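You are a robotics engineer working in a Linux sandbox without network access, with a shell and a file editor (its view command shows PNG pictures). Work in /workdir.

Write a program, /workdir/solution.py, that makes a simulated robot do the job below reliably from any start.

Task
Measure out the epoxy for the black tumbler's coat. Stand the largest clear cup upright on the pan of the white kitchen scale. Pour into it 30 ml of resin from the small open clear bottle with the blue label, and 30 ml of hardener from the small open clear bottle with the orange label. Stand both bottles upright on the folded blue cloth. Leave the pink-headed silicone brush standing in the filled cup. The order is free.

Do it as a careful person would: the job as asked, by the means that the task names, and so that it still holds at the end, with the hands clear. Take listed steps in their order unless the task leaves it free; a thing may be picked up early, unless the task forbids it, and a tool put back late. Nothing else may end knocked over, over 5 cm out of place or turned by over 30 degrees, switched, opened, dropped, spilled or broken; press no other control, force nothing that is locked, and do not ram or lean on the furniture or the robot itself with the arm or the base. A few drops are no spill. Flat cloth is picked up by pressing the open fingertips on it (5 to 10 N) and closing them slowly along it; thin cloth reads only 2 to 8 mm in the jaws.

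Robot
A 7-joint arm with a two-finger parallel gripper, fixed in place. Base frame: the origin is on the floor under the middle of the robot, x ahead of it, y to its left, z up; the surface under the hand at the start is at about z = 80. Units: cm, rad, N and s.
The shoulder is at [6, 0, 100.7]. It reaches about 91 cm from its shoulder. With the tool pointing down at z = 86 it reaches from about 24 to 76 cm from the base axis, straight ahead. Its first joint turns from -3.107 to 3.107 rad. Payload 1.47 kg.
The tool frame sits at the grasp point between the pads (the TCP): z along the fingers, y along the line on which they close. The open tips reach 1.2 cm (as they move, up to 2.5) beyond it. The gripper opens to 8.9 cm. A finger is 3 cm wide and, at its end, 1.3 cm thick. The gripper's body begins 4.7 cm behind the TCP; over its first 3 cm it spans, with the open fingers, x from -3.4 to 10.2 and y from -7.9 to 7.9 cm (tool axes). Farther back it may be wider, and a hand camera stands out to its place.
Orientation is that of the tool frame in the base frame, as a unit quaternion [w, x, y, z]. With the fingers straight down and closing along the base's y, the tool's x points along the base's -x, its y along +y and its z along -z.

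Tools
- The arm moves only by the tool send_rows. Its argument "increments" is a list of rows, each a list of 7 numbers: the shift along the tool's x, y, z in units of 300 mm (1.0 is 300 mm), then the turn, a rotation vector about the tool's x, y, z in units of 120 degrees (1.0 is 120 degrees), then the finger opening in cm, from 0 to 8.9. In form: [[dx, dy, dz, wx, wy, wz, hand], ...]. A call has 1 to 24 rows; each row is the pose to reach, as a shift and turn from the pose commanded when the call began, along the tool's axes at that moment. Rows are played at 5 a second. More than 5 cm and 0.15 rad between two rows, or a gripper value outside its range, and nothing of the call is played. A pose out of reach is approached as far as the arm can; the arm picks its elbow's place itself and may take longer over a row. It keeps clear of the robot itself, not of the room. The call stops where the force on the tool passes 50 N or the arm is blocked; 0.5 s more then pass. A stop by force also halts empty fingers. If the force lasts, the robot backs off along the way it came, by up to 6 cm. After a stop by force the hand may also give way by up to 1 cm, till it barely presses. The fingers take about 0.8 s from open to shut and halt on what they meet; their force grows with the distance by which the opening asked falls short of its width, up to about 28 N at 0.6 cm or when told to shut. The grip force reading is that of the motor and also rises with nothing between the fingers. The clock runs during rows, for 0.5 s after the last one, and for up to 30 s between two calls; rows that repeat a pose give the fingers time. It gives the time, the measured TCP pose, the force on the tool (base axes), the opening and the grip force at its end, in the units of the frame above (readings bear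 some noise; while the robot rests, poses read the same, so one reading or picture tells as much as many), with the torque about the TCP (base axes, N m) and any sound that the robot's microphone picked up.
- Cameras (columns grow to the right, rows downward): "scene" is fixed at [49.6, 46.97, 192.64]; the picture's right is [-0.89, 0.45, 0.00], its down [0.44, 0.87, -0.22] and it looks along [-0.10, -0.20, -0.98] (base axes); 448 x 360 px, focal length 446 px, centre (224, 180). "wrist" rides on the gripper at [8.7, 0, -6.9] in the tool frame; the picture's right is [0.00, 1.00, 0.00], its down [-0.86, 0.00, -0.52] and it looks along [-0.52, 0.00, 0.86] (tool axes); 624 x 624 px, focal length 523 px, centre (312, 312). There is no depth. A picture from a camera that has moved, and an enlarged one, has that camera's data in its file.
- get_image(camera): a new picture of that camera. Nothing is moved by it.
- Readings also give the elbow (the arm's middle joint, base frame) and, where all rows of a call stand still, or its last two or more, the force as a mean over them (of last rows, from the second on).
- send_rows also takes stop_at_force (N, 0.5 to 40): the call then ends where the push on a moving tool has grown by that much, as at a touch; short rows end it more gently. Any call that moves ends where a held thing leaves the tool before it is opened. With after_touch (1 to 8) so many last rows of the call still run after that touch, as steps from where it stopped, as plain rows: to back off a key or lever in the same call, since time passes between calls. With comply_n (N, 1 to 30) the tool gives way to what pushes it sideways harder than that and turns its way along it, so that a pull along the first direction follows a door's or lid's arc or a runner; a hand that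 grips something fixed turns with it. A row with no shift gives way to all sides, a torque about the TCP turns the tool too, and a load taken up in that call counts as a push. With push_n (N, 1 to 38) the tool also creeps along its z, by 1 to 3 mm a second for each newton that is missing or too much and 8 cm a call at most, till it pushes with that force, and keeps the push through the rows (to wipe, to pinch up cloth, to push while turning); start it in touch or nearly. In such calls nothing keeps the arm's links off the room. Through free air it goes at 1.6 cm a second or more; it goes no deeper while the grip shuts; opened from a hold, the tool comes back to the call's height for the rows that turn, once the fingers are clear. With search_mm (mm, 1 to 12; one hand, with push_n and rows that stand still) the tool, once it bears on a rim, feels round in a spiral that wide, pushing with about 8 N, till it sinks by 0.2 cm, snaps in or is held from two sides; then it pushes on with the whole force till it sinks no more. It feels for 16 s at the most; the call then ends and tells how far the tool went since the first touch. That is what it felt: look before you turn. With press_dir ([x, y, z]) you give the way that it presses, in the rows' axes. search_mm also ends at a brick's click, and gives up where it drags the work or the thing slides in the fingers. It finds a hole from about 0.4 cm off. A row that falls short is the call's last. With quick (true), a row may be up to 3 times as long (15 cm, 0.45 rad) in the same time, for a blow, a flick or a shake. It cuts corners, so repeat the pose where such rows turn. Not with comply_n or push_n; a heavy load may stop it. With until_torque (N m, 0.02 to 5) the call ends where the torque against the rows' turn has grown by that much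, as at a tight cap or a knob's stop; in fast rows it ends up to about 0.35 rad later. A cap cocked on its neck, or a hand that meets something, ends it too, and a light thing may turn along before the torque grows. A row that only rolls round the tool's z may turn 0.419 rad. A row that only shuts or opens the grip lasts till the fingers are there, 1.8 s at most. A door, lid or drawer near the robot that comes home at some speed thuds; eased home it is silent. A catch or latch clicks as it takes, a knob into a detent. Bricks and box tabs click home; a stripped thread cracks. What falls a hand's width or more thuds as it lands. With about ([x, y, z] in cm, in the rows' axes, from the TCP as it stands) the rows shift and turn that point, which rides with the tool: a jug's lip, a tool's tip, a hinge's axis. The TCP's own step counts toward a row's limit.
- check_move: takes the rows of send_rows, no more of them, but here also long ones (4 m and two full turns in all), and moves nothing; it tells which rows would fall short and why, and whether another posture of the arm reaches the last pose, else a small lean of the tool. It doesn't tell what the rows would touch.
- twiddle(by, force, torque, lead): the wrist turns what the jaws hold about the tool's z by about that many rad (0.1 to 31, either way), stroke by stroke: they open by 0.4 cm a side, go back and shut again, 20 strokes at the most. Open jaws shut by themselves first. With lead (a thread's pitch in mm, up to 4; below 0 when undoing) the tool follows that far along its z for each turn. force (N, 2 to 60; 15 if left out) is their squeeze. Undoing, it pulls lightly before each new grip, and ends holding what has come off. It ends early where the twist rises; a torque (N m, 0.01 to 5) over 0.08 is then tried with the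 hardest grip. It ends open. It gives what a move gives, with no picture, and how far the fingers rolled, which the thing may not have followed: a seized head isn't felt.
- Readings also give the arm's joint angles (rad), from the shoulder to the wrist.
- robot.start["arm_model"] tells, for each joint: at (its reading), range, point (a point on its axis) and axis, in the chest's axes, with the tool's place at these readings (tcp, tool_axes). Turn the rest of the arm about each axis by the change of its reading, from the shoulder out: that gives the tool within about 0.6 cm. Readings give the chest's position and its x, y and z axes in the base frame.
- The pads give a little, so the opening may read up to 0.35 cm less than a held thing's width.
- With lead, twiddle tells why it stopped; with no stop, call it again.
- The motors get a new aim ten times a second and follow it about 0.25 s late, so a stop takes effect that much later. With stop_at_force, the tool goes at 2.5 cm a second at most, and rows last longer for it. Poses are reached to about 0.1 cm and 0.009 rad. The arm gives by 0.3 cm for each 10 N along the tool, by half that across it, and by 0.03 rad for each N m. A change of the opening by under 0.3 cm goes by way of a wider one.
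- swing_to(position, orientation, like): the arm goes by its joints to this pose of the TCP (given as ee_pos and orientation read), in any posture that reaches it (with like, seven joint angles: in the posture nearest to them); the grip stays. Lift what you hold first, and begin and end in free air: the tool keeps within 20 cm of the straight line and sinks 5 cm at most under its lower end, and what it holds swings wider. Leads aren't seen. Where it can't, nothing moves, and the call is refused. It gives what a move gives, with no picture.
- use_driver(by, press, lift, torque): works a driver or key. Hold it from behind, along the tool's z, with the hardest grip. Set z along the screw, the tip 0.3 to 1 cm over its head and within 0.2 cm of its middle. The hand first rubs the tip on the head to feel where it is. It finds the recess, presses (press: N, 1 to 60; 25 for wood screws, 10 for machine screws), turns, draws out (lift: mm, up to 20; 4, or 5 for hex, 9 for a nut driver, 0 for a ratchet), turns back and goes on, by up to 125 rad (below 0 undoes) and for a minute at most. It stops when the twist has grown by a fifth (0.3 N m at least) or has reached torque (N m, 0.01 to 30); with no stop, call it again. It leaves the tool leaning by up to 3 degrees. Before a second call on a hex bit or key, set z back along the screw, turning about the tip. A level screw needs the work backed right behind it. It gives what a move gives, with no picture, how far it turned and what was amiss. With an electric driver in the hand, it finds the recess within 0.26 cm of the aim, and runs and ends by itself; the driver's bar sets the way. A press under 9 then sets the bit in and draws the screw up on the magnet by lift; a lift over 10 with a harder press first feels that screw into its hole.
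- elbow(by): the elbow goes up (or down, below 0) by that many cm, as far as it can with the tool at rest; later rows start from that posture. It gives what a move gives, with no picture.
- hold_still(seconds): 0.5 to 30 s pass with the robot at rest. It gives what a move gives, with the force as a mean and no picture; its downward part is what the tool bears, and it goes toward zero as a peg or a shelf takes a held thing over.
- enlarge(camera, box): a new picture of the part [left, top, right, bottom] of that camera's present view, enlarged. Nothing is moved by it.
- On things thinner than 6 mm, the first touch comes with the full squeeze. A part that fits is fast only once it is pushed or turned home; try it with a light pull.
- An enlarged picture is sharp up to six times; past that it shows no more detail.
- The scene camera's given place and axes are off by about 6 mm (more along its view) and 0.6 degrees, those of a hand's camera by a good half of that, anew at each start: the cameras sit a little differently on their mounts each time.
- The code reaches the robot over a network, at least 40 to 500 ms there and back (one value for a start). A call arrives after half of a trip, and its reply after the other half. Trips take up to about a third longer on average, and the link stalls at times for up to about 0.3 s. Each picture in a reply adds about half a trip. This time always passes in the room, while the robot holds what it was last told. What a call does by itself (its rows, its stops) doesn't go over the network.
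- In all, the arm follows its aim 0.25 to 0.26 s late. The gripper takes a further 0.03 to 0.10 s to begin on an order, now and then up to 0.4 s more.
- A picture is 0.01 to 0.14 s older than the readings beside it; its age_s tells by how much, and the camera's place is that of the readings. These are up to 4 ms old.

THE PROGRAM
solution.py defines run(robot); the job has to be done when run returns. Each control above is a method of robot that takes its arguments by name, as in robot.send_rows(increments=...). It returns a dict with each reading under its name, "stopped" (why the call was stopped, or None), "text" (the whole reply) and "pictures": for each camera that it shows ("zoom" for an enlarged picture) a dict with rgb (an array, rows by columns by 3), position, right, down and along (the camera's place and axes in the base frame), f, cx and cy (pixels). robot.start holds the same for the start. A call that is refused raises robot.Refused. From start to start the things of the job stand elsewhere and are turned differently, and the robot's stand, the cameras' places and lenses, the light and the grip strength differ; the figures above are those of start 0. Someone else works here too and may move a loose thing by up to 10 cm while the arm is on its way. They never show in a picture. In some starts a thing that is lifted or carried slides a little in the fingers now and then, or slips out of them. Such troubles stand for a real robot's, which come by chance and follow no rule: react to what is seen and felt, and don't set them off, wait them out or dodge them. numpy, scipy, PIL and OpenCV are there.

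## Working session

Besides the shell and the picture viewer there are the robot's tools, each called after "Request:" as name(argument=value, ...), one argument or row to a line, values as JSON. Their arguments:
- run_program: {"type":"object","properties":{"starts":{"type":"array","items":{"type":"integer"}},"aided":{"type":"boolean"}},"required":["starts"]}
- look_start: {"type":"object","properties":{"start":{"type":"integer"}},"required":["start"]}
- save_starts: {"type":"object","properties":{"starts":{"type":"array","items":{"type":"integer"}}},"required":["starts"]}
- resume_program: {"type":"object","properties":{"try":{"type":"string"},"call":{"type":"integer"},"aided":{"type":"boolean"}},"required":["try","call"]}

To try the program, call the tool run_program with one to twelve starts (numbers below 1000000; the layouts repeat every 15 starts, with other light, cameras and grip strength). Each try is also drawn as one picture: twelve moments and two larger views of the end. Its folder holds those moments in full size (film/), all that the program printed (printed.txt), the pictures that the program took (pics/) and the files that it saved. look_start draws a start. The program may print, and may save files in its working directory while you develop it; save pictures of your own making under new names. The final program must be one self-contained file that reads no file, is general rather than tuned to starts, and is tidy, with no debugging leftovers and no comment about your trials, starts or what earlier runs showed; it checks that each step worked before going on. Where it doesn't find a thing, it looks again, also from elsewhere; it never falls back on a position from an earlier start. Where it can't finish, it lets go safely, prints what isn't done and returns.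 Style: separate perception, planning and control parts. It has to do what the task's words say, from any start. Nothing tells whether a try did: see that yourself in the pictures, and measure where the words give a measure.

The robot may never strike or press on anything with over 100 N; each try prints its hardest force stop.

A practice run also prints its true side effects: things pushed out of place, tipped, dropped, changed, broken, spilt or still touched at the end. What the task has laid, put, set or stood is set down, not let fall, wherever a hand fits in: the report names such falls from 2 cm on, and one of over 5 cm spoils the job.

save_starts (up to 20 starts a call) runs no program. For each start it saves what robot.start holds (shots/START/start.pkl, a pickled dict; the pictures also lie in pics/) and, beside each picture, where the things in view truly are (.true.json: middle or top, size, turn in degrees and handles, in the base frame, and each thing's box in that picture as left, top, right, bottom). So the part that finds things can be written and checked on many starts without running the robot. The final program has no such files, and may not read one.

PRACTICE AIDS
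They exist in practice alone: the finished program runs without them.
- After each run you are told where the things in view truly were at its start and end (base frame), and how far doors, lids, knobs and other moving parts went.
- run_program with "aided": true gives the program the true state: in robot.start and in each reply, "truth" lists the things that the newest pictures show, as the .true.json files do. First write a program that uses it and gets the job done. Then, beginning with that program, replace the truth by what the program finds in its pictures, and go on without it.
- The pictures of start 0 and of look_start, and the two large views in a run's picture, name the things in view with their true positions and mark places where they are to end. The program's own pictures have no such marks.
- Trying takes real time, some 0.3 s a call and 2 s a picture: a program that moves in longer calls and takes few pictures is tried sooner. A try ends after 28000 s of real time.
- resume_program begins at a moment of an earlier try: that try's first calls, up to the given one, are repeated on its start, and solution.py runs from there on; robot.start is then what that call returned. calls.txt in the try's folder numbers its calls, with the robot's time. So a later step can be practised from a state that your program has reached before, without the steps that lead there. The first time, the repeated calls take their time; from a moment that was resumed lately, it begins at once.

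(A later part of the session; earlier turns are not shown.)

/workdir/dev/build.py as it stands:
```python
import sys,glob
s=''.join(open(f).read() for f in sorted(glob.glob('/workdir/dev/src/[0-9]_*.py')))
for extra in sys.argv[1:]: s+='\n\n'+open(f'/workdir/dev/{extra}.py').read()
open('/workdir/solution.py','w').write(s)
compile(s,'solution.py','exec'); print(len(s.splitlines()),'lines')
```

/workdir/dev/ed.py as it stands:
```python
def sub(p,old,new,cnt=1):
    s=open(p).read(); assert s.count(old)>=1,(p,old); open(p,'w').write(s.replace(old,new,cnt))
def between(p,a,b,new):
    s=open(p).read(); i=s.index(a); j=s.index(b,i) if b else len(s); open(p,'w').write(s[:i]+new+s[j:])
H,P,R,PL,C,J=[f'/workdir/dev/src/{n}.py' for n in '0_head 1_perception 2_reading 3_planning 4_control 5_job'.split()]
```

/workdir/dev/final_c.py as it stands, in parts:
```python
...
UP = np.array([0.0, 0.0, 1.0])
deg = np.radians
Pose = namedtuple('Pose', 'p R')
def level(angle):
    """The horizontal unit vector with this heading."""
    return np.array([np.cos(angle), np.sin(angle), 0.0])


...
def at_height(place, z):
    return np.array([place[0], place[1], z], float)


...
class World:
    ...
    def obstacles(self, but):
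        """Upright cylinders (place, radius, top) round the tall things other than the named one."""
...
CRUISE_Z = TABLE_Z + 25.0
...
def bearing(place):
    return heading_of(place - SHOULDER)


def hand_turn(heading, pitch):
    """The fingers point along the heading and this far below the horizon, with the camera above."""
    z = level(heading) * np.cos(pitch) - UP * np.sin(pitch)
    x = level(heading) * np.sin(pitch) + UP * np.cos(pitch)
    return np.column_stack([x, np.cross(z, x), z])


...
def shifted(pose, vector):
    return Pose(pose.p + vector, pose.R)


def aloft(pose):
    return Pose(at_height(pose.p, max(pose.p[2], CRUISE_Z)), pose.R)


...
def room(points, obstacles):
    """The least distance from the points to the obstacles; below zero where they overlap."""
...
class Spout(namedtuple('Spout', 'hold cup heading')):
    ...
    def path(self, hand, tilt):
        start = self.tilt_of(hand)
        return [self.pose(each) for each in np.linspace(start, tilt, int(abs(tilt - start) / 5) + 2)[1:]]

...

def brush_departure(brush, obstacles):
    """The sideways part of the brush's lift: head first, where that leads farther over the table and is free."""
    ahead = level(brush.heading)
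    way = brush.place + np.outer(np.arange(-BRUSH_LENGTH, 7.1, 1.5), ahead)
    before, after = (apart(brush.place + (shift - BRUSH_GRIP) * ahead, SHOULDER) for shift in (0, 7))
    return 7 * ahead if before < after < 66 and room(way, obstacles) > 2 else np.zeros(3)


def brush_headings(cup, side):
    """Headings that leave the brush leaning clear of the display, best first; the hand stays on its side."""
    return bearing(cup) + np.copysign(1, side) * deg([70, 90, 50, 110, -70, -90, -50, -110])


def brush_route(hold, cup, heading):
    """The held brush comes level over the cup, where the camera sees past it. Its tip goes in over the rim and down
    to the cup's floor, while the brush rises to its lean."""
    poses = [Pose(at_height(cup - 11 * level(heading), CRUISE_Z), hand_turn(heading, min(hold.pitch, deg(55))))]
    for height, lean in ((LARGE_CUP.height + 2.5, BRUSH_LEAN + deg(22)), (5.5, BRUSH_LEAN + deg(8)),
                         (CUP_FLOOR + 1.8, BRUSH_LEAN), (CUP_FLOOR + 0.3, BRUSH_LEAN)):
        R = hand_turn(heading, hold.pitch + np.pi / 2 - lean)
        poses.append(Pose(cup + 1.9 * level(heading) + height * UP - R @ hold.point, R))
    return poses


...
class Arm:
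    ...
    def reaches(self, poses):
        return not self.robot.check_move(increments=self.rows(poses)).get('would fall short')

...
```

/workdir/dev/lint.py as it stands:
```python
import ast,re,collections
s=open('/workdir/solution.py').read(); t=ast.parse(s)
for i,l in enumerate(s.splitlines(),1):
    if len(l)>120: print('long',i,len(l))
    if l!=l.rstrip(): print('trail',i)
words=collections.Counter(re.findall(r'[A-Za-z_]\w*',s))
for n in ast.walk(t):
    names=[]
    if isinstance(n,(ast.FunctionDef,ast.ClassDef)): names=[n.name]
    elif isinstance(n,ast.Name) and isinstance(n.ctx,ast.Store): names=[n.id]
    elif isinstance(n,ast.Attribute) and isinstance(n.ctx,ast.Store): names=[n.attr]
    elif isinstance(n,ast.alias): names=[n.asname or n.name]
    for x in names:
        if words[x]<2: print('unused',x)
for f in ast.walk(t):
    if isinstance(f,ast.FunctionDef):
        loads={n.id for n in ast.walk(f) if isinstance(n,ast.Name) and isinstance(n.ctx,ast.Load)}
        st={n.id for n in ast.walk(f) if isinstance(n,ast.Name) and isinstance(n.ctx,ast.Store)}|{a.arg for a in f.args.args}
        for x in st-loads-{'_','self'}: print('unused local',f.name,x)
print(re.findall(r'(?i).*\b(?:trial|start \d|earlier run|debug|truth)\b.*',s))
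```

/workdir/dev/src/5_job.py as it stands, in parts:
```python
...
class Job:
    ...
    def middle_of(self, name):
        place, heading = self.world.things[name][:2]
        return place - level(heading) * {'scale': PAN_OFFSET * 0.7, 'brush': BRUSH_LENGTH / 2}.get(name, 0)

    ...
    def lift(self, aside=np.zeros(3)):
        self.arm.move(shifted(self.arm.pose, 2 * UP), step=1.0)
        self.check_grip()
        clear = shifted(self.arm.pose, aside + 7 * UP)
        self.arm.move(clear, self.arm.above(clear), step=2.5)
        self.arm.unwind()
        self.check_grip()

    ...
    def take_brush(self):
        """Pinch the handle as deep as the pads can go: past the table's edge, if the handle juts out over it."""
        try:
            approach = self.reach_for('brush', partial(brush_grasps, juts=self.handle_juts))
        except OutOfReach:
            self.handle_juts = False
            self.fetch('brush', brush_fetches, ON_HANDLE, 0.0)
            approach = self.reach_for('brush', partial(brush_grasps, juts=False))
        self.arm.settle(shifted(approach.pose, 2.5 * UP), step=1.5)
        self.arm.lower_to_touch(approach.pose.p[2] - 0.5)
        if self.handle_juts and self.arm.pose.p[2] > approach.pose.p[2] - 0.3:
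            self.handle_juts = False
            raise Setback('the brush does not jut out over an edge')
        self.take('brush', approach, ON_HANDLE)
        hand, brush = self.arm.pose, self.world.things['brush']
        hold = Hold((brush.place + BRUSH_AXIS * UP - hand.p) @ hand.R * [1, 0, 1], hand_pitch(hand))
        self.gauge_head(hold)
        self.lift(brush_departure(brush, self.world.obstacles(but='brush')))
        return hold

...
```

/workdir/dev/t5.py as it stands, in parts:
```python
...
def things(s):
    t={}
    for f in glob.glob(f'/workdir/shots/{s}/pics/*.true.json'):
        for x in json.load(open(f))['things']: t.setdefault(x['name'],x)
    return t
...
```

View /workdir/view/a.png

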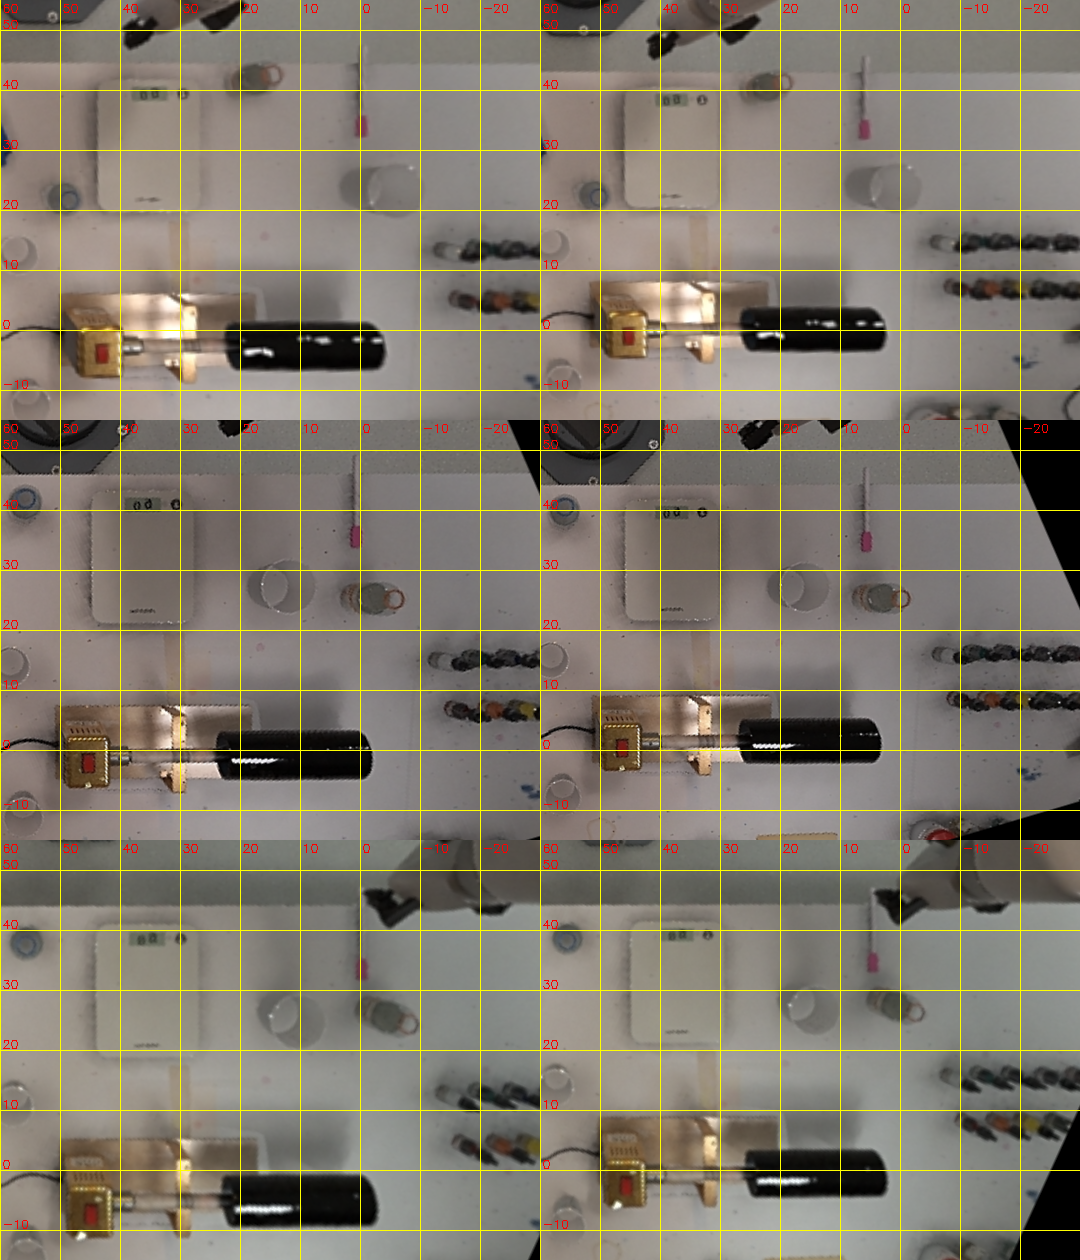

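```bash
cd /workdir && python3 - <<'E'
import sys; sys.path.insert(0,'dev')
from ed import *
between(PL,'def brush_departure','def brush_headings','''def brush_departure(middle, scale, obstacles):
    """The sideways part of the brush's lift: where the way is free, toward a spot well over the table, by the pan."""
    across = level(scale.heading + np.pi / 2)
    way = at_height(scale.place + np.copysign(24, (middle - scale.place) @ across) * across - middle, 0)
    way *= 18 / max(18, np.linalg.norm(way))
    return way if room(np.linspace(middle, middle + way, 8), obstacles) > 11 else np.zeros(3)


''')
sub(PL,'''    """The held brush comes level over the cup, where the camera sees past it. Its tip goes in over the rim and down
    to the cup's floor, while the brush rises to its lean."""
    poses = [Pose(at_height(cup - 11 * level(heading), CRUISE_Z), hand_turn(heading, min(hold.pitch, deg(55))))]
''','''    """The held brush comes high beside the cup, where the camera sees past it. Its tip goes in over the rim and down
    to the cup's floor, while the brush rises to its lean."""
    beside = cup - 13 * level(heading) + 7 * level(bearing(cup))
    poses = [Pose(at_height(beside, CRUISE_Z), hand_turn(heading, deg(55)))]
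''')
sub(J,'''        self.lift(brush_departure(brush, self.world.obstacles(but='brush')))
''','''        aside = brush_departure(self.middle_of('brush'), self.world.things['scale'], self.world.obstacles(but='brush'))
        within_reach = self.arm.reaches([shifted(hand, aside + 9 * UP), aloft(shifted(hand, aside))])
        self.lift(aside if within_reach else np.zeros(3))
''')
E
python3 dev/build.py log exp13; sed -n 205,240p runs/056_start605/calls.txt | tr '\n' ';'; echo; for r in 046_start511 046_start505 056_start610; do echo $r; awk '{printf "%s:%s ", $1, substr($4,1,4)}' runs/$r/calls.txt | cut -d' ' -f190-260; done
```

```text
1691 lines
205 397.4 s get_image;206 400.4 s hold_still;207 400.9 s get_image;208 401.9 s check_move;209 407.7 s send_rows;210 408.1 s get_image;211 411.1 s hold_still;212 411.5 s get_image;213 412.4 s check_move;214 418.2 s send_rows;215 418.6 s get_image;216 421.8 s hold_still;217 422.2 s get_image;218 427.0 s send_rows;219 427.4 s get_image;220 429.1 s send_rows;221 429.8 s check_move;222 433.6 s send_rows;223 434.1 s get_image;224 436.5 s send_rows;225 439.5 s send_rows;226 441.9 s send_rows;227 443.9 s send_rows;228 445.7 s send_rows;229 448.4 s swing_to;230 450.0 s elbow;231 451.6 s send_rows;232 452.0 s get_image;233 457.3 s send_rows;234 457.7 s get_image;235 463.4 s swing_to;236 464.8 s elbow;237 465.2 s get_image;238 468.9 s elbow;239 469.3 s check_move;240 472.2 s send_rows;
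046_start511
190:chec 191:send 192:get_ 193:hold 194:get_ 195:chec 196:send 197:get_ 198:hold 199:get_ 200:send 201:get_ 202:send 203:chec 204:send 205:get_ 206:send 207:send 208:send 209:send 210:send 211:send 212:swin 213:send 214:get_ 215:send 216:get_ 217:swin 218:get_ 219:chec 220:send 221:elbo 222:get_ 223:send 224:send 225:get_ 226:send 227:get_ 228:send 229:send 230:send 231:get_ 232:send 233:send 234:elbo 235:chec 236:elbo 237:send 238:hold 239:send 240:send 241:swin 242:elbo 243:send 244:get_ 245:send 246:get_ 247:get_ 248:swin 249:get_ 250:swin 251:get_ 252:chec 253:chec 254:swin 255:elbo 256:get_ 257:send 258:get_ 259:get_ 260:swin
046_start505
190:chec 191:send 192:get_ 193:hold 194:get_ 195:chec 196:send 197:get_ 198:hold 199:get_ 200:chec 201:send 202:get_ 203:hold 204:get_ 205:send 206:get_ 207:send 208:chec 209:send 210:get_ 211:send 212:send 213:send 214:send 215:send 216:swin 217:elbo 218:send 219:get_ 220:send 221:get_ 222:swin 223:elbo 224:get_ 225:chec 226:send 227:elbo 228:get_ 229:send 230:get_ 231:send 232:get_ 233:send 234:send 235:send 236:get_ 237:send 238:send 239:hold 240:send 241:send 242:swin 243:elbo 244:send 245:get_ 246:send 247:get_ 248:get_ 249:swin 250:elbo 251:get_ 252:elbo 253:chec 254:elbo 255:send 256:get_ 257:send 258:send 259:get_ 260:send
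056_start610
190:get_ 191:chec 192:send 193:get_ 194:hold 195:get_ 196:send 197:get_ 198:send 199:chec 200:send 201:get_ 202:send 203:send 204:send 205:send 206:send 207:send 208:swin 209:elbo 210:send 211:get_ 212:send 213:get_ 214:swin 215:elbo 216:get_ 217:elbo 218:chec 219:elbo 220:send 221:elbo 222:get_ 223:send 224:send 225:get_ 226:send 227:get_ 228:send 229:send 230:send 231:get_ 232:send 233:send 234:hold 235:send 236:send 237:swin 238:elbo 239:send 240:get_ 241:send 242:get_ 243:get_ 244:swin 245:elbo 246:get_ 247:swin 248:get_ 249:chec 250:send 251:get_ 252:send 253:get_ 254:send 255:send 256:get_ 257:send 258:send 259:send 260:chec
```

Request:
resume_program(
  try="056_start605",
  call=232,
  aided=true,
)

```text
start 605: the program ran to its end; ended at 555 s after 66 calls; force stops 0; side effects: none; picture: runs/057_start605/film.png
truly, at the start (base frame, cm): large mixing cup middle [73.8, -5.3, 84.5], turned 6.0 degrees; kitchen scale pan top [43.0, 28.9, 81.8], turned -45.0 degrees; fast resin bottle middle [27.3, 39.3, 86.9], turned -116.0 degrees; folded cleaning cloth middle [14.0, 50.8, 81.0], turned 45.0 degrees; fast hardener bottle middle [55.2, 8.4, 86.9], turned 54.0 degrees; silicone brush middle [60.6, -4.4, 80.5], turned -45.0 degrees; big cup top [73.8, -5.3, 80.4], turned 6.0 degrees; kitchen scale tare button middle [39.5, 17.6, 81.9], slid to -0.0 (shut 0.0, open 0.2); kitchen scale middle [41.7, 27.6, 80.9], turned -45.0 degrees
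truly, at the end (base frame, cm): large mixing cup middle [43.1, 28.8, 86.3], turned 53.0 degrees; kitchen scale pan top [43.0, 28.9, 81.8], turned -45.0 degrees; fast resin bottle middle [9.0, 50.6, 88.9], turned -98.0 degrees; folded cleaning cloth middle [14.0, 50.8, 81.0], turned 45.0 degrees; fast hardener bottle middle [14.1, 45.7, 88.9], turned 118.0 degrees; silicone brush middle [43.5, 26.9, 88.8], turned 23.0 degrees; big cup top [43.1, 28.8, 82.2], turned 53.0 degrees; kitchen scale middle [41.7, 27.6, 80.9], turned -45.0 degrees; kitchen scale tare button middle [39.5, 17.6, 81.9], slid to -0.0 (shut 0.0, open 0.2); mixing cup middle [38.5, 55.5, 83.3], turned -48.0 degrees; turner switch middle [56.2, 56.8, 94.1], turned to -12.0 degrees (shut -12.0, open 12.0); drive socket middle [59.9, 53.3, 89.6], turned to 0.0 degrees (shut 0.0, open 360.0); cup turner middle [64.7, 48.3, 86.9], turned -45.0 degrees; turner arm middle [71.0, 42.1, 89.6], turned 135.0 degrees; mixing cup middle [33.2, 62.2, 83.3], turned -63.0 degrees
truly, parts that move: kitchen scale tare button slides from 0 (shut) to 2 (open) mm: -0 at the start, -0 to -0 on the way, -0 at the end; turner switch turns from -12 (shut) to 12 (open) degrees: -12 at the start, -12 to -12 on the way, -12 at the end; drive socket turns from 0 (shut) to 360 (open) degrees: 0 at the start, 0 to 0 on the way, 0 at the end
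stand the cup on the scale True
stand the brush in the cup True
```

Request:
resume_program(
  try="046_start511",
  call=214,
  aided=true,
)

```text
start 511: the program ran to its end; ended at 568 s after 121 calls; force stops 0; side effects: none; picture: runs/058_start511/film.png
truly, at the start (base frame, cm): large mixing cup middle [70.4, 16.4, 84.5], turned -97.0 degrees; kitchen scale pan top [46.5, 32.4, 81.8], turned -45.0 degrees; fast resin bottle middle [28.5, 35.9, 86.9], turned -128.0 degrees; folded cleaning cloth middle [18.0, 56.1, 81.0], turned -158.0 degrees; fast hardener bottle middle [56.5, 12.3, 86.9], turned -133.0 degrees; silicone brush middle [64.1, -0.8, 80.5], turned -45.0 degrees; big cup top [70.4, 16.4, 80.4], turned -97.0 degrees
truly, at the end (base frame, cm): large mixing cup middle [46.6, 32.7, 86.3], turned -70.0 degrees; fast resin bottle middle [13.8, 57.9, 88.9], turned -104.0 degrees; folded cleaning cloth middle [18.0, 56.1, 81.0], turned -158.0 degrees; fast hardener bottle middle [22.6, 54.2, 88.9], turned -62.0 degrees; silicone brush middle [47.2, 30.7, 89.0], turned 32.0 degrees; big cup top [46.6, 32.7, 82.2], turned -70.0 degrees; kitchen scale middle [45.2, 31.1, 80.9], turned -45.0 degrees; kitchen scale tare button middle [43.1, 21.2, 81.9], slid to -0.0 (shut 0.0, open 0.2); mixing cup middle [42.0, 59.1, 83.3], turned -48.0 degrees; turner switch middle [59.8, 60.4, 94.1], turned to -12.0 degrees (shut -12.0, open 12.0); drive socket middle [63.4, 56.8, 89.6], turned to 0.0 degrees (shut 0.0, open 360.0); cup turner middle [68.3, 51.9, 86.9], turned -45.0 degrees; turner arm middle [74.6, 45.6, 89.6], turned 135.0 degrees; mixing cup middle [36.7, 65.8, 83.3], turned -63.0 degrees
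truly, parts that move: turner switch turns from -12 (shut) to 12 (open) degrees: -12 at the start, -12 to -12 on the way, -12 at the end; drive socket turns from 0 (shut) to 360 (open) degrees: 0 at the start, 0 to 0 on the way, 0 at the end; kitchen scale tare button slides from 0 (shut) to 2 (open) mm: -0 at the start, -0 to -0 on the way, -0 at the end
stand the cup on the scale True
Setback: stopped in row 9: the held thing left the tool; the commanded pose is now the measured one
Setback: the brush does not jut out over an edge
stand the brush in the cup True
```

```bash
cd /workdir; md5sum solution.py dev/final_c.py; ls runs | tail -4; diff -r dev/src dev/src_c; grep -n "take brush" -A40 runs/057_start605/log.txt | cut -c1-210 | head -60; echo ======; grep -n "take brush" -A30 runs/058_start511/log.txt | cut -c1-210 | head -90
```

```text
ddd19c95ae494dc74fbe80f1cdb28bac  solution.py
28d4f3bb14e84d47a805f9a9421cb8a0  dev/final_c.py
056_start610
056_start611
057_start605
058_start511
diff -r dev/src/3_planning.py dev/src_c/3_planning.py
239,244c239,244
< def brush_departure(middle, scale, obstacles):
<     """The sideways part of the brush's lift: where the way is free, toward a spot well over the table, by the pan."""
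<     across = level(scale.heading + np.pi / 2)
<     way = at_height(scale.place + np.copysign(24, (middle - scale.place) @ across) * across - middle, 0)
<     way *= 18 / max(18, np.linalg.norm(way))
<     return way if room(np.linspace(middle, middle + way, 8), obstacles) > 11 else np.zeros(3)
---
> def brush_departure(brush, obstacles):
>     """The sideways part of the brush's lift: head first, where that leads farther over the table and is free."""
>     ahead = level(brush.heading)
>     way = brush.place + np.outer(np.arange(-BRUSH_LENGTH, 7.1, 1.5), ahead)
>     before, after = (apart(brush.place + (shift - BRUSH_GRIP) * ahead, SHOULDER) for shift in (0, 7))
>     return 7 * ahead if before < after < 66 and room(way, obstacles) > 2 else np.zeros(3)
253c253
<     """The held brush comes high beside the cup, where the camera sees past it. Its tip goes in over the rim and down
---
>     """The held brush comes level over the cup, where the camera sees past it. Its tip goes in over the rim and down
255,256c255
<     beside = cup - 13 * level(heading) + 7 * level(bearing(cup))
<     poses = [Pose(at_height(beside, CRUISE_Z), hand_turn(heading, deg(55)))]
---
>     poses = [Pose(at_height(cup - 11 * level(heading), CRUISE_Z), hand_turn(heading, min(hold.pitch, deg(55))))]
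diff -r dev/src/5_job.py dev/src_c/5_job.py
425,427c425
<         aside = brush_departure(self.middle_of('brush'), self.world.things['scale'], self.world.obstacles(but='brush'))
<         within_reach = self.arm.reaches([shifted(hand, aside + 9 * UP), aloft(shifted(hand, aside))])
<         self.lift(aside if within_reach else np.zeros(3))
---
>         self.lift(brush_departure(brush, self.world.obstacles(but='brush')))
82:> take brush
83-  #47 send_ n=2 t=522.6 p=[56.09, -9.03, 81.9] o=1.08 F=[-0.4, -0.6, 1.3] q=[-0.11  0.38 -0.38  2.25  1.54  1.02 -2.48]   ELB 126.41
84-  #48 image wrist
85-> lift
86-    TRUE silicone brush [60.6 -4.3 80.6] -> [60.6 -4.3 82.5] -44.0 90
87-  #50 send_ n=2 t=525.2 p=[56.06, -9.02, 83.89] o=1.08 F=[-0.1, -0.2, 0.4] q=[-0.11  0.32 -0.39  2.26  1.5   1.01 -2.43]   ELB 127.34
88-    TRUE silicone brush [60.6 -4.3 82.5] -> [59.2 11.2 99.8] -41.0 52
89-  #51 send_ n=14 t=528.9 p=[55.66, 7.63, 105.13] o=1.08 F=[0.4, -1.1, -0.3] q=[ 0.12 -0.28 -0.14  2.37  1.18  0.67 -1.67]   ELB 130.23
90-    TRUE silicone brush [59.2 11.2 99.9] -> [51.7 23.5 98.3] 22.0 32
91-  #53 send_ n=10 t=532.3 p=[52.63, 20.67, 105.0] o=1.08 F=[0.6, 0.5, 0.7] q=[ 0.22  0.13 -0.07  1.74  0.62  1.42 -1.88]   ELB 128.95
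92-> drift cup
93-  #54 image wrist
94-    saw cup [43.11 28.85 81.8 ] s=0.78 err=0.05 (of ('cup',)) 0.8s
95-< drift [-0.04 -0.02  0.  ]
96-> brush_hold
97-< brush_hold Hold(point=array([-2.57,  0.07, 15.36]), pitch=-0.1553646209483045)
98-    TRUE silicone brush [51.7 23.5 98.3] -> [44.4 24.6 98.4] 21.0 56
99-  #55 send_ n=4 t=535.7 p=[46.05, 19.45, 103.31] o=1.08 F=[0.9, -0.8, -0.3] q=[ 0.11  0.03 -0.13  2.05  0.95  1.56 -2.18]   ELB 129.66
100-  #56 image wrist
101-> brush_hold
102-< brush_hold Hold(point=array([-2.52,  0.13, 15.29]), pitch=-0.15188698311175097)
103-    TRUE silicone brush [44.4 24.6 98.5] -> [43.6 26.8 91.3] 22.0 34
104-  #57 send_ n=6 t=538.5 p=[44.61, 23.74, 97.87] o=1.08 F=[-0.4, 0.4, 0.1] q=[ 0.24 -0.05  0.02  2.16  0.7   1.18 -1.95]   ELB 130.02
105-    TRUE silicone brush [43.6 26.8 91.3] -> [43.6 26.8 88.9] 22.0 34
106-  #58 send_ n=12 t=542.1 p=[44.59, 23.73, 95.48] o=1.08 F=[0.1, 0.3, 0.0] q=[ 0.24 -0.02  0.02  2.2   0.72  1.13 -1.99] stopped in row 12: the force on the tool changed by as much as was asked; the commande
107-  #59 send_ n=2 t=543.8 p=[44.6, 23.73, 95.49] o=2.81 F=[-0.6, 0.2, -0.5] q=[ 0.24 -0.02  0.02  2.2   0.72  1.13 -1.99]   ELB 130.2
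108-  #60 send_ n=2 t=545.1 p=[45.25, 21.41, 98.73] o=2.75 F=[0.5, 0.0, 0.5] q=[ 0.21 -0.06 -0.01  2.14  0.68  1.23 -1.97]   ELB 130.34
109-  #61 send_ n=2 t=546.6 p=[45.45, 21.41, 104.99] o=2.81 F=[-0.3, 0.0, 0.9] q=[ 0.2  -0.1  -0.02  2.01  0.65  1.37 -1.87]   ELB 130.49
110-> make_safe
111-> brush_is_in_cup
112-  #62 swing_to REFUSED it found no way there; nothing moved
113-  #63 send_ n=11 t=550.3 p=[38.33, 25.22, 106.02] o=2.81 F=[-0.5, -1.0, -0.4] q=[ 0.03 -0.74  0.53  2.52  0.59  0.8  -0.43]   ELB 125.47
114-  #64 elbow n=0 t=551.8 p=[38.38, 25.21, 106.0] o=2.81 F=[0.3, -0.3, 0.3] q=[ 0.33 -0.66  0.29  2.54  0.31  0.71 -0.23]   SHORT row 1 ELB 126.96
115-  #65 send_ n=2 t=553.7 p=[38.35, 25.24, 106.0] o=8.9 F=[1.1, -0.1, -0.3] q=[ 0.33 -0.66  0.29  2.54  0.32  0.71 -0.23]   ELB 127.04
116-  #66 image wrist
117-    saw scale [42.98 28.94 81.8 ] s=0.91 err=0.04 | cup [43.15 28.82 81.8 ] s=0.89 err=0.06  1.8s
118-< brush_is_in_cup True
======
82:> take brush
83-  #47 send_ n=2 t=450.1 p=[59.74, -5.62, 81.9] o=1.07 F=[1.5, -2.1, 1.2] q=[ 0.23  0.48 -0.64  2.19  1.68  1.08 -2.43]   ELB 124.85
84-  #48 image wrist
85-> lift
86-    TRUE silicone brush [64.3 -0.9 80.6] -> [64.3 -0.9 82.6] -44.0 89
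87-  #50 send_ n=2 t=452.2 p=[59.77, -5.55, 83.94] o=1.07 F=[-0.3, -0.1, 0.0] q=[ 0.24  0.42 -0.65  2.19  1.63  1.06 -2.39]   ELB 125.81
88-    TRUE silicone brush [64.3 -0.9 82.6] -> [ 63.7  15.3 103.7] -44.0 89
89-  #51 send_ n=14 t=455.8 p=[59.23, 10.59, 105.05] o=1.07 F=[1.0, 0.8, -1.0] q=[ 0.51 -0.18 -0.42  2.27  1.16  0.56 -1.63]   ELB 130.2
90-    TRUE silicone brush [ 63.7  15.3 103.7] -> [57.1 24.  80.6] -18.0 90
91-  #53 send_ n=10 t=458.8 p=[56.86, 21.62, 105.0] o=0.0 F=[0.3, 1.1, -0.3] q=[ 0.51  0.15 -0.4   1.77  0.8   1.27 -1.79] stopped in row 9: the held thing left the tool; the commanded pose is now the measured 
92-> make_safe
93-  #54 hold_ n=0 t=460.1 p=[56.97, 21.36, 105.09] o=0.0 F=[-0.2, -0.1, -0.2] q=[ 0.51  0.15 -0.4   1.77  0.8   1.26 -1.79]   ELB 129.27
94-  #55 send_ n=2 t=461.7 p=[56.97, 21.36, 105.09] o=3.38 F=[-1.0, 0.7, -0.2] q=[ 0.51  0.15 -0.4   1.77  0.8   1.26 -1.79]   ELB 129.27
95-  #56 send_ n=3 t=463.2 p=[57.08, 21.43, 111.04] o=3.38 F=[-0.1, -0.2, 0.0] q=[ 0.49  0.14 -0.4   1.63  0.76  1.38 -1.69]   ELB 128.85
96-> brush_is_in_cup
97-  #57 swing n=0 t=465.6 p=[41.88, 28.84, 105.96] o=3.38 F=[0.3, 0.3, -0.1] q=[-0.11 -0.58  0.68  2.38  0.6   0.75 -0.44]   ELB 127.63
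98-  #58 elbow n=0 t=467.0 p=[41.87, 28.87, 105.92] o=3.38 F=[0.2, 0.1, -0.8] q=[ 0.26 -0.47  0.38  2.4   0.3   0.66 -0.23]   SHORT row 1 ELB 129.05
99-  #59 send_ n=2 t=468.8 p=[41.88, 28.86, 105.93] o=8.89 F=[-0.3, 0.6, -0.3] q=[ 0.26 -0.47  0.38  2.4   0.31  0.66 -0.23]   ELB 129.05
100-  #60 image wrist
101-    saw scale [46.62 32.46 81.8 ] s=0.93 err=0.14 | brush [59.38 31.29 80.  ] s=0.30 err=0.15 | cup [46.57 32.66 81.8 ] s=0.92 err=0.09  1.8s
102-  #61 swing_to REFUSED it found no way there; nothing moved
103-  #62 send_ n=2 t=472.9 p=[38.44, 25.09, 106.07] o=8.89 F=[-0.4, 0.5, -0.9] q=[ 0.29 -0.67  0.31  2.54  0.34  0.72 -0.26]   ELB 126.88
104-  #63 image wrist
105-    saw scale [46.62 32.44 81.8 ] s=0.93 err=0.12 | brush [59.36 31.25 80.  ] s=0.30 err=0.18 | cup [46.56 32.62 81.8 ] s=0.72 err=0.11  2.1s
106-> weigh
107-< weigh 76
108-< brush_is_in_cup False
109-> move_brush
110-  #64 image wrist
111-    saw scale [46.62 32.43 81.8 ] s=0.92 err=0.13 | brush [59.36 31.23 80.  ] s=0.30 err=0.20 | cup [46.57 32.61 81.8 ] s=0.75 err=0.11  2.0s
112-> weigh
--
184:> take brush
185-  #102 send_ n=2 t=538.6 p=[55.92, 19.41, 82.85] o=1.08 F=[0.3, 0.8, 1.2] q=[ 0.06  0.32  0.26  2.13  0.36  0.54 -1.27]   ELB 127.12
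186-  #103 image wrist
187-> lift
188-    TRUE silicone brush [57.3 23.9 80.6] -> [57.2 23.9 82.4] -17.0 90
189-  #105 send_ n=2 t=541.0 p=[55.85, 19.37, 84.72] o=1.08 F=[-0.9, -0.8, 0.4] q=[ 0.06  0.28  0.26  2.13  0.35  0.59 -1.25]   ELB 127.14
190-    TRUE silicone brush [57.2 23.9 82.4] -> [ 57.4  24.2 102.6] -17.0 90
191-  #106 send_ n=9 t=543.7 p=[56.04, 19.69, 104.9] o=1.08 F=[-0.2, 0.4, -0.5] q=[ 0.04  0.06  0.24  1.81  0.28  1.12 -1.1 ]   ELB 129.67
192-    TRUE silicone brush [ 57.4  24.2 102.7] -> [ 54.5  29.4 104.4] 13.0 106
193-  #108 send_ n=6 t=546.1 p=[56.15, 24.53, 105.3] o=1.08 F=[-0.1, -0.1, -0.1] q=[-0.03  0.29  0.29  1.54  0.53  1.4  -1.76]   ELB 127.19
194-> drift cup
195-  #109 image wrist
196-    saw cup [46.64 32.61 81.8 ] s=0.92 err=0.16 (of ('cup',)) 0.9s
197-< drift [ 0.05 -0.01  0.  ]
198-> brush_hold
199-< brush_hold Hold(point=array([10.96,  0.07,  6.34]), pitch=1.2338135417311205)
200-    TRUE silicone brush [ 54.5  29.4 104.4] -> [47.9 28.9 98.2] 30.0 51
201-  #110 send_ n=9 t=550.1 p=[48.63, 26.77, 102.99] o=1.08 F=[-0.6, 0.0, 0.1] q=[ 0.39  0.19  0.37  1.65 -0.4   1.47 -1.07]   ELB 128.68
202-  #111 send_ n=1 t=551.1 p=[48.46, 26.87, 103.09] o=1.08 F=[-0.2, 0.1, 1.4] q=[ 0.39  0.2   0.37  1.64 -0.4   1.49 -1.08]   ELB 128.55
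203-  #112 image wrist
204-> brush_hold
205-< brush_hold Hold(point=array([11.  ,  0.09,  6.3 ]), pitch=1.2382401097724591)
206-    TRUE silicone brush [47.7 29.  98.3] -> [47.  31.1 90.9] 35.0 29
207-  #113 send_ n=8 t=554.0 p=[47.08, 30.85, 96.11] o=1.08 F=[0.0, 0.3, 0.3] q=[ 0.64  0.48  0.37  1.53 -0.73  1.69 -0.78]   ELB 124.58
208-    TRUE silicone brush [47.  31.1 90.9] -> [47.  31.  89.2] 35.0 29
209-  #114 send_ n=12 t=556.8 p=[47.1, 30.76, 94.43] o=1.08 F=[-0.7, -1.1, 1.1] q=[ 0.63  0.5   0.37  1.55 -0.73  1.66 -0.76] stopped in row 9: the force on the tool changed by as much as was asked; the command
210-  #115 send_ n=2 t=558.2 p=[47.1, 30.77, 94.42] o=2.75 F=[0.0, -1.3, -0.3] q=[ 0.63  0.5   0.37  1.55 -0.73  1.66 -0.76]   ELB 124.11
211-  #116 send_ n=2 t=559.4 p=[46.36, 33.43, 97.28] o=2.75 F=[-0.1, -0.5, 0.1] q=[ 0.69  0.54  0.38  1.41 -0.73  1.77 -0.78]   ELB 123.41
212-  #117 send_ n=9 t=562.0 p=[46.15, 33.35, 105.03] o=2.75 F=[0.1, 0.8, -0.2] q=[ 0.19  0.09  0.42  1.74  0.22  1.25 -1.35]   ELB 129.24
213-> make_safe
214-> brush_is_in_cup
```

```bash
cd /workdir && python3 - <<'E'
import sys; sys.path.insert(0,'dev')
from ed import *
sub(PL,"poses = [Pose(at_height(beside, CRUISE_Z), hand_turn(heading, deg(55)))]","poses = [Pose(at_height(beside, CRUISE_Z + 2), hand_turn(heading, deg(55)))]")
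E
python3 dev/build.py && python3 dev/lint.py; cp solution.py dev/final_d.py; rm -rf dev/src_d; cp -r dev/src dev/src_d; md5sum solution.py
```

```text
1617 lines
[]
ee232c1b10186854f30bd8e81abab71d  solution.py
```

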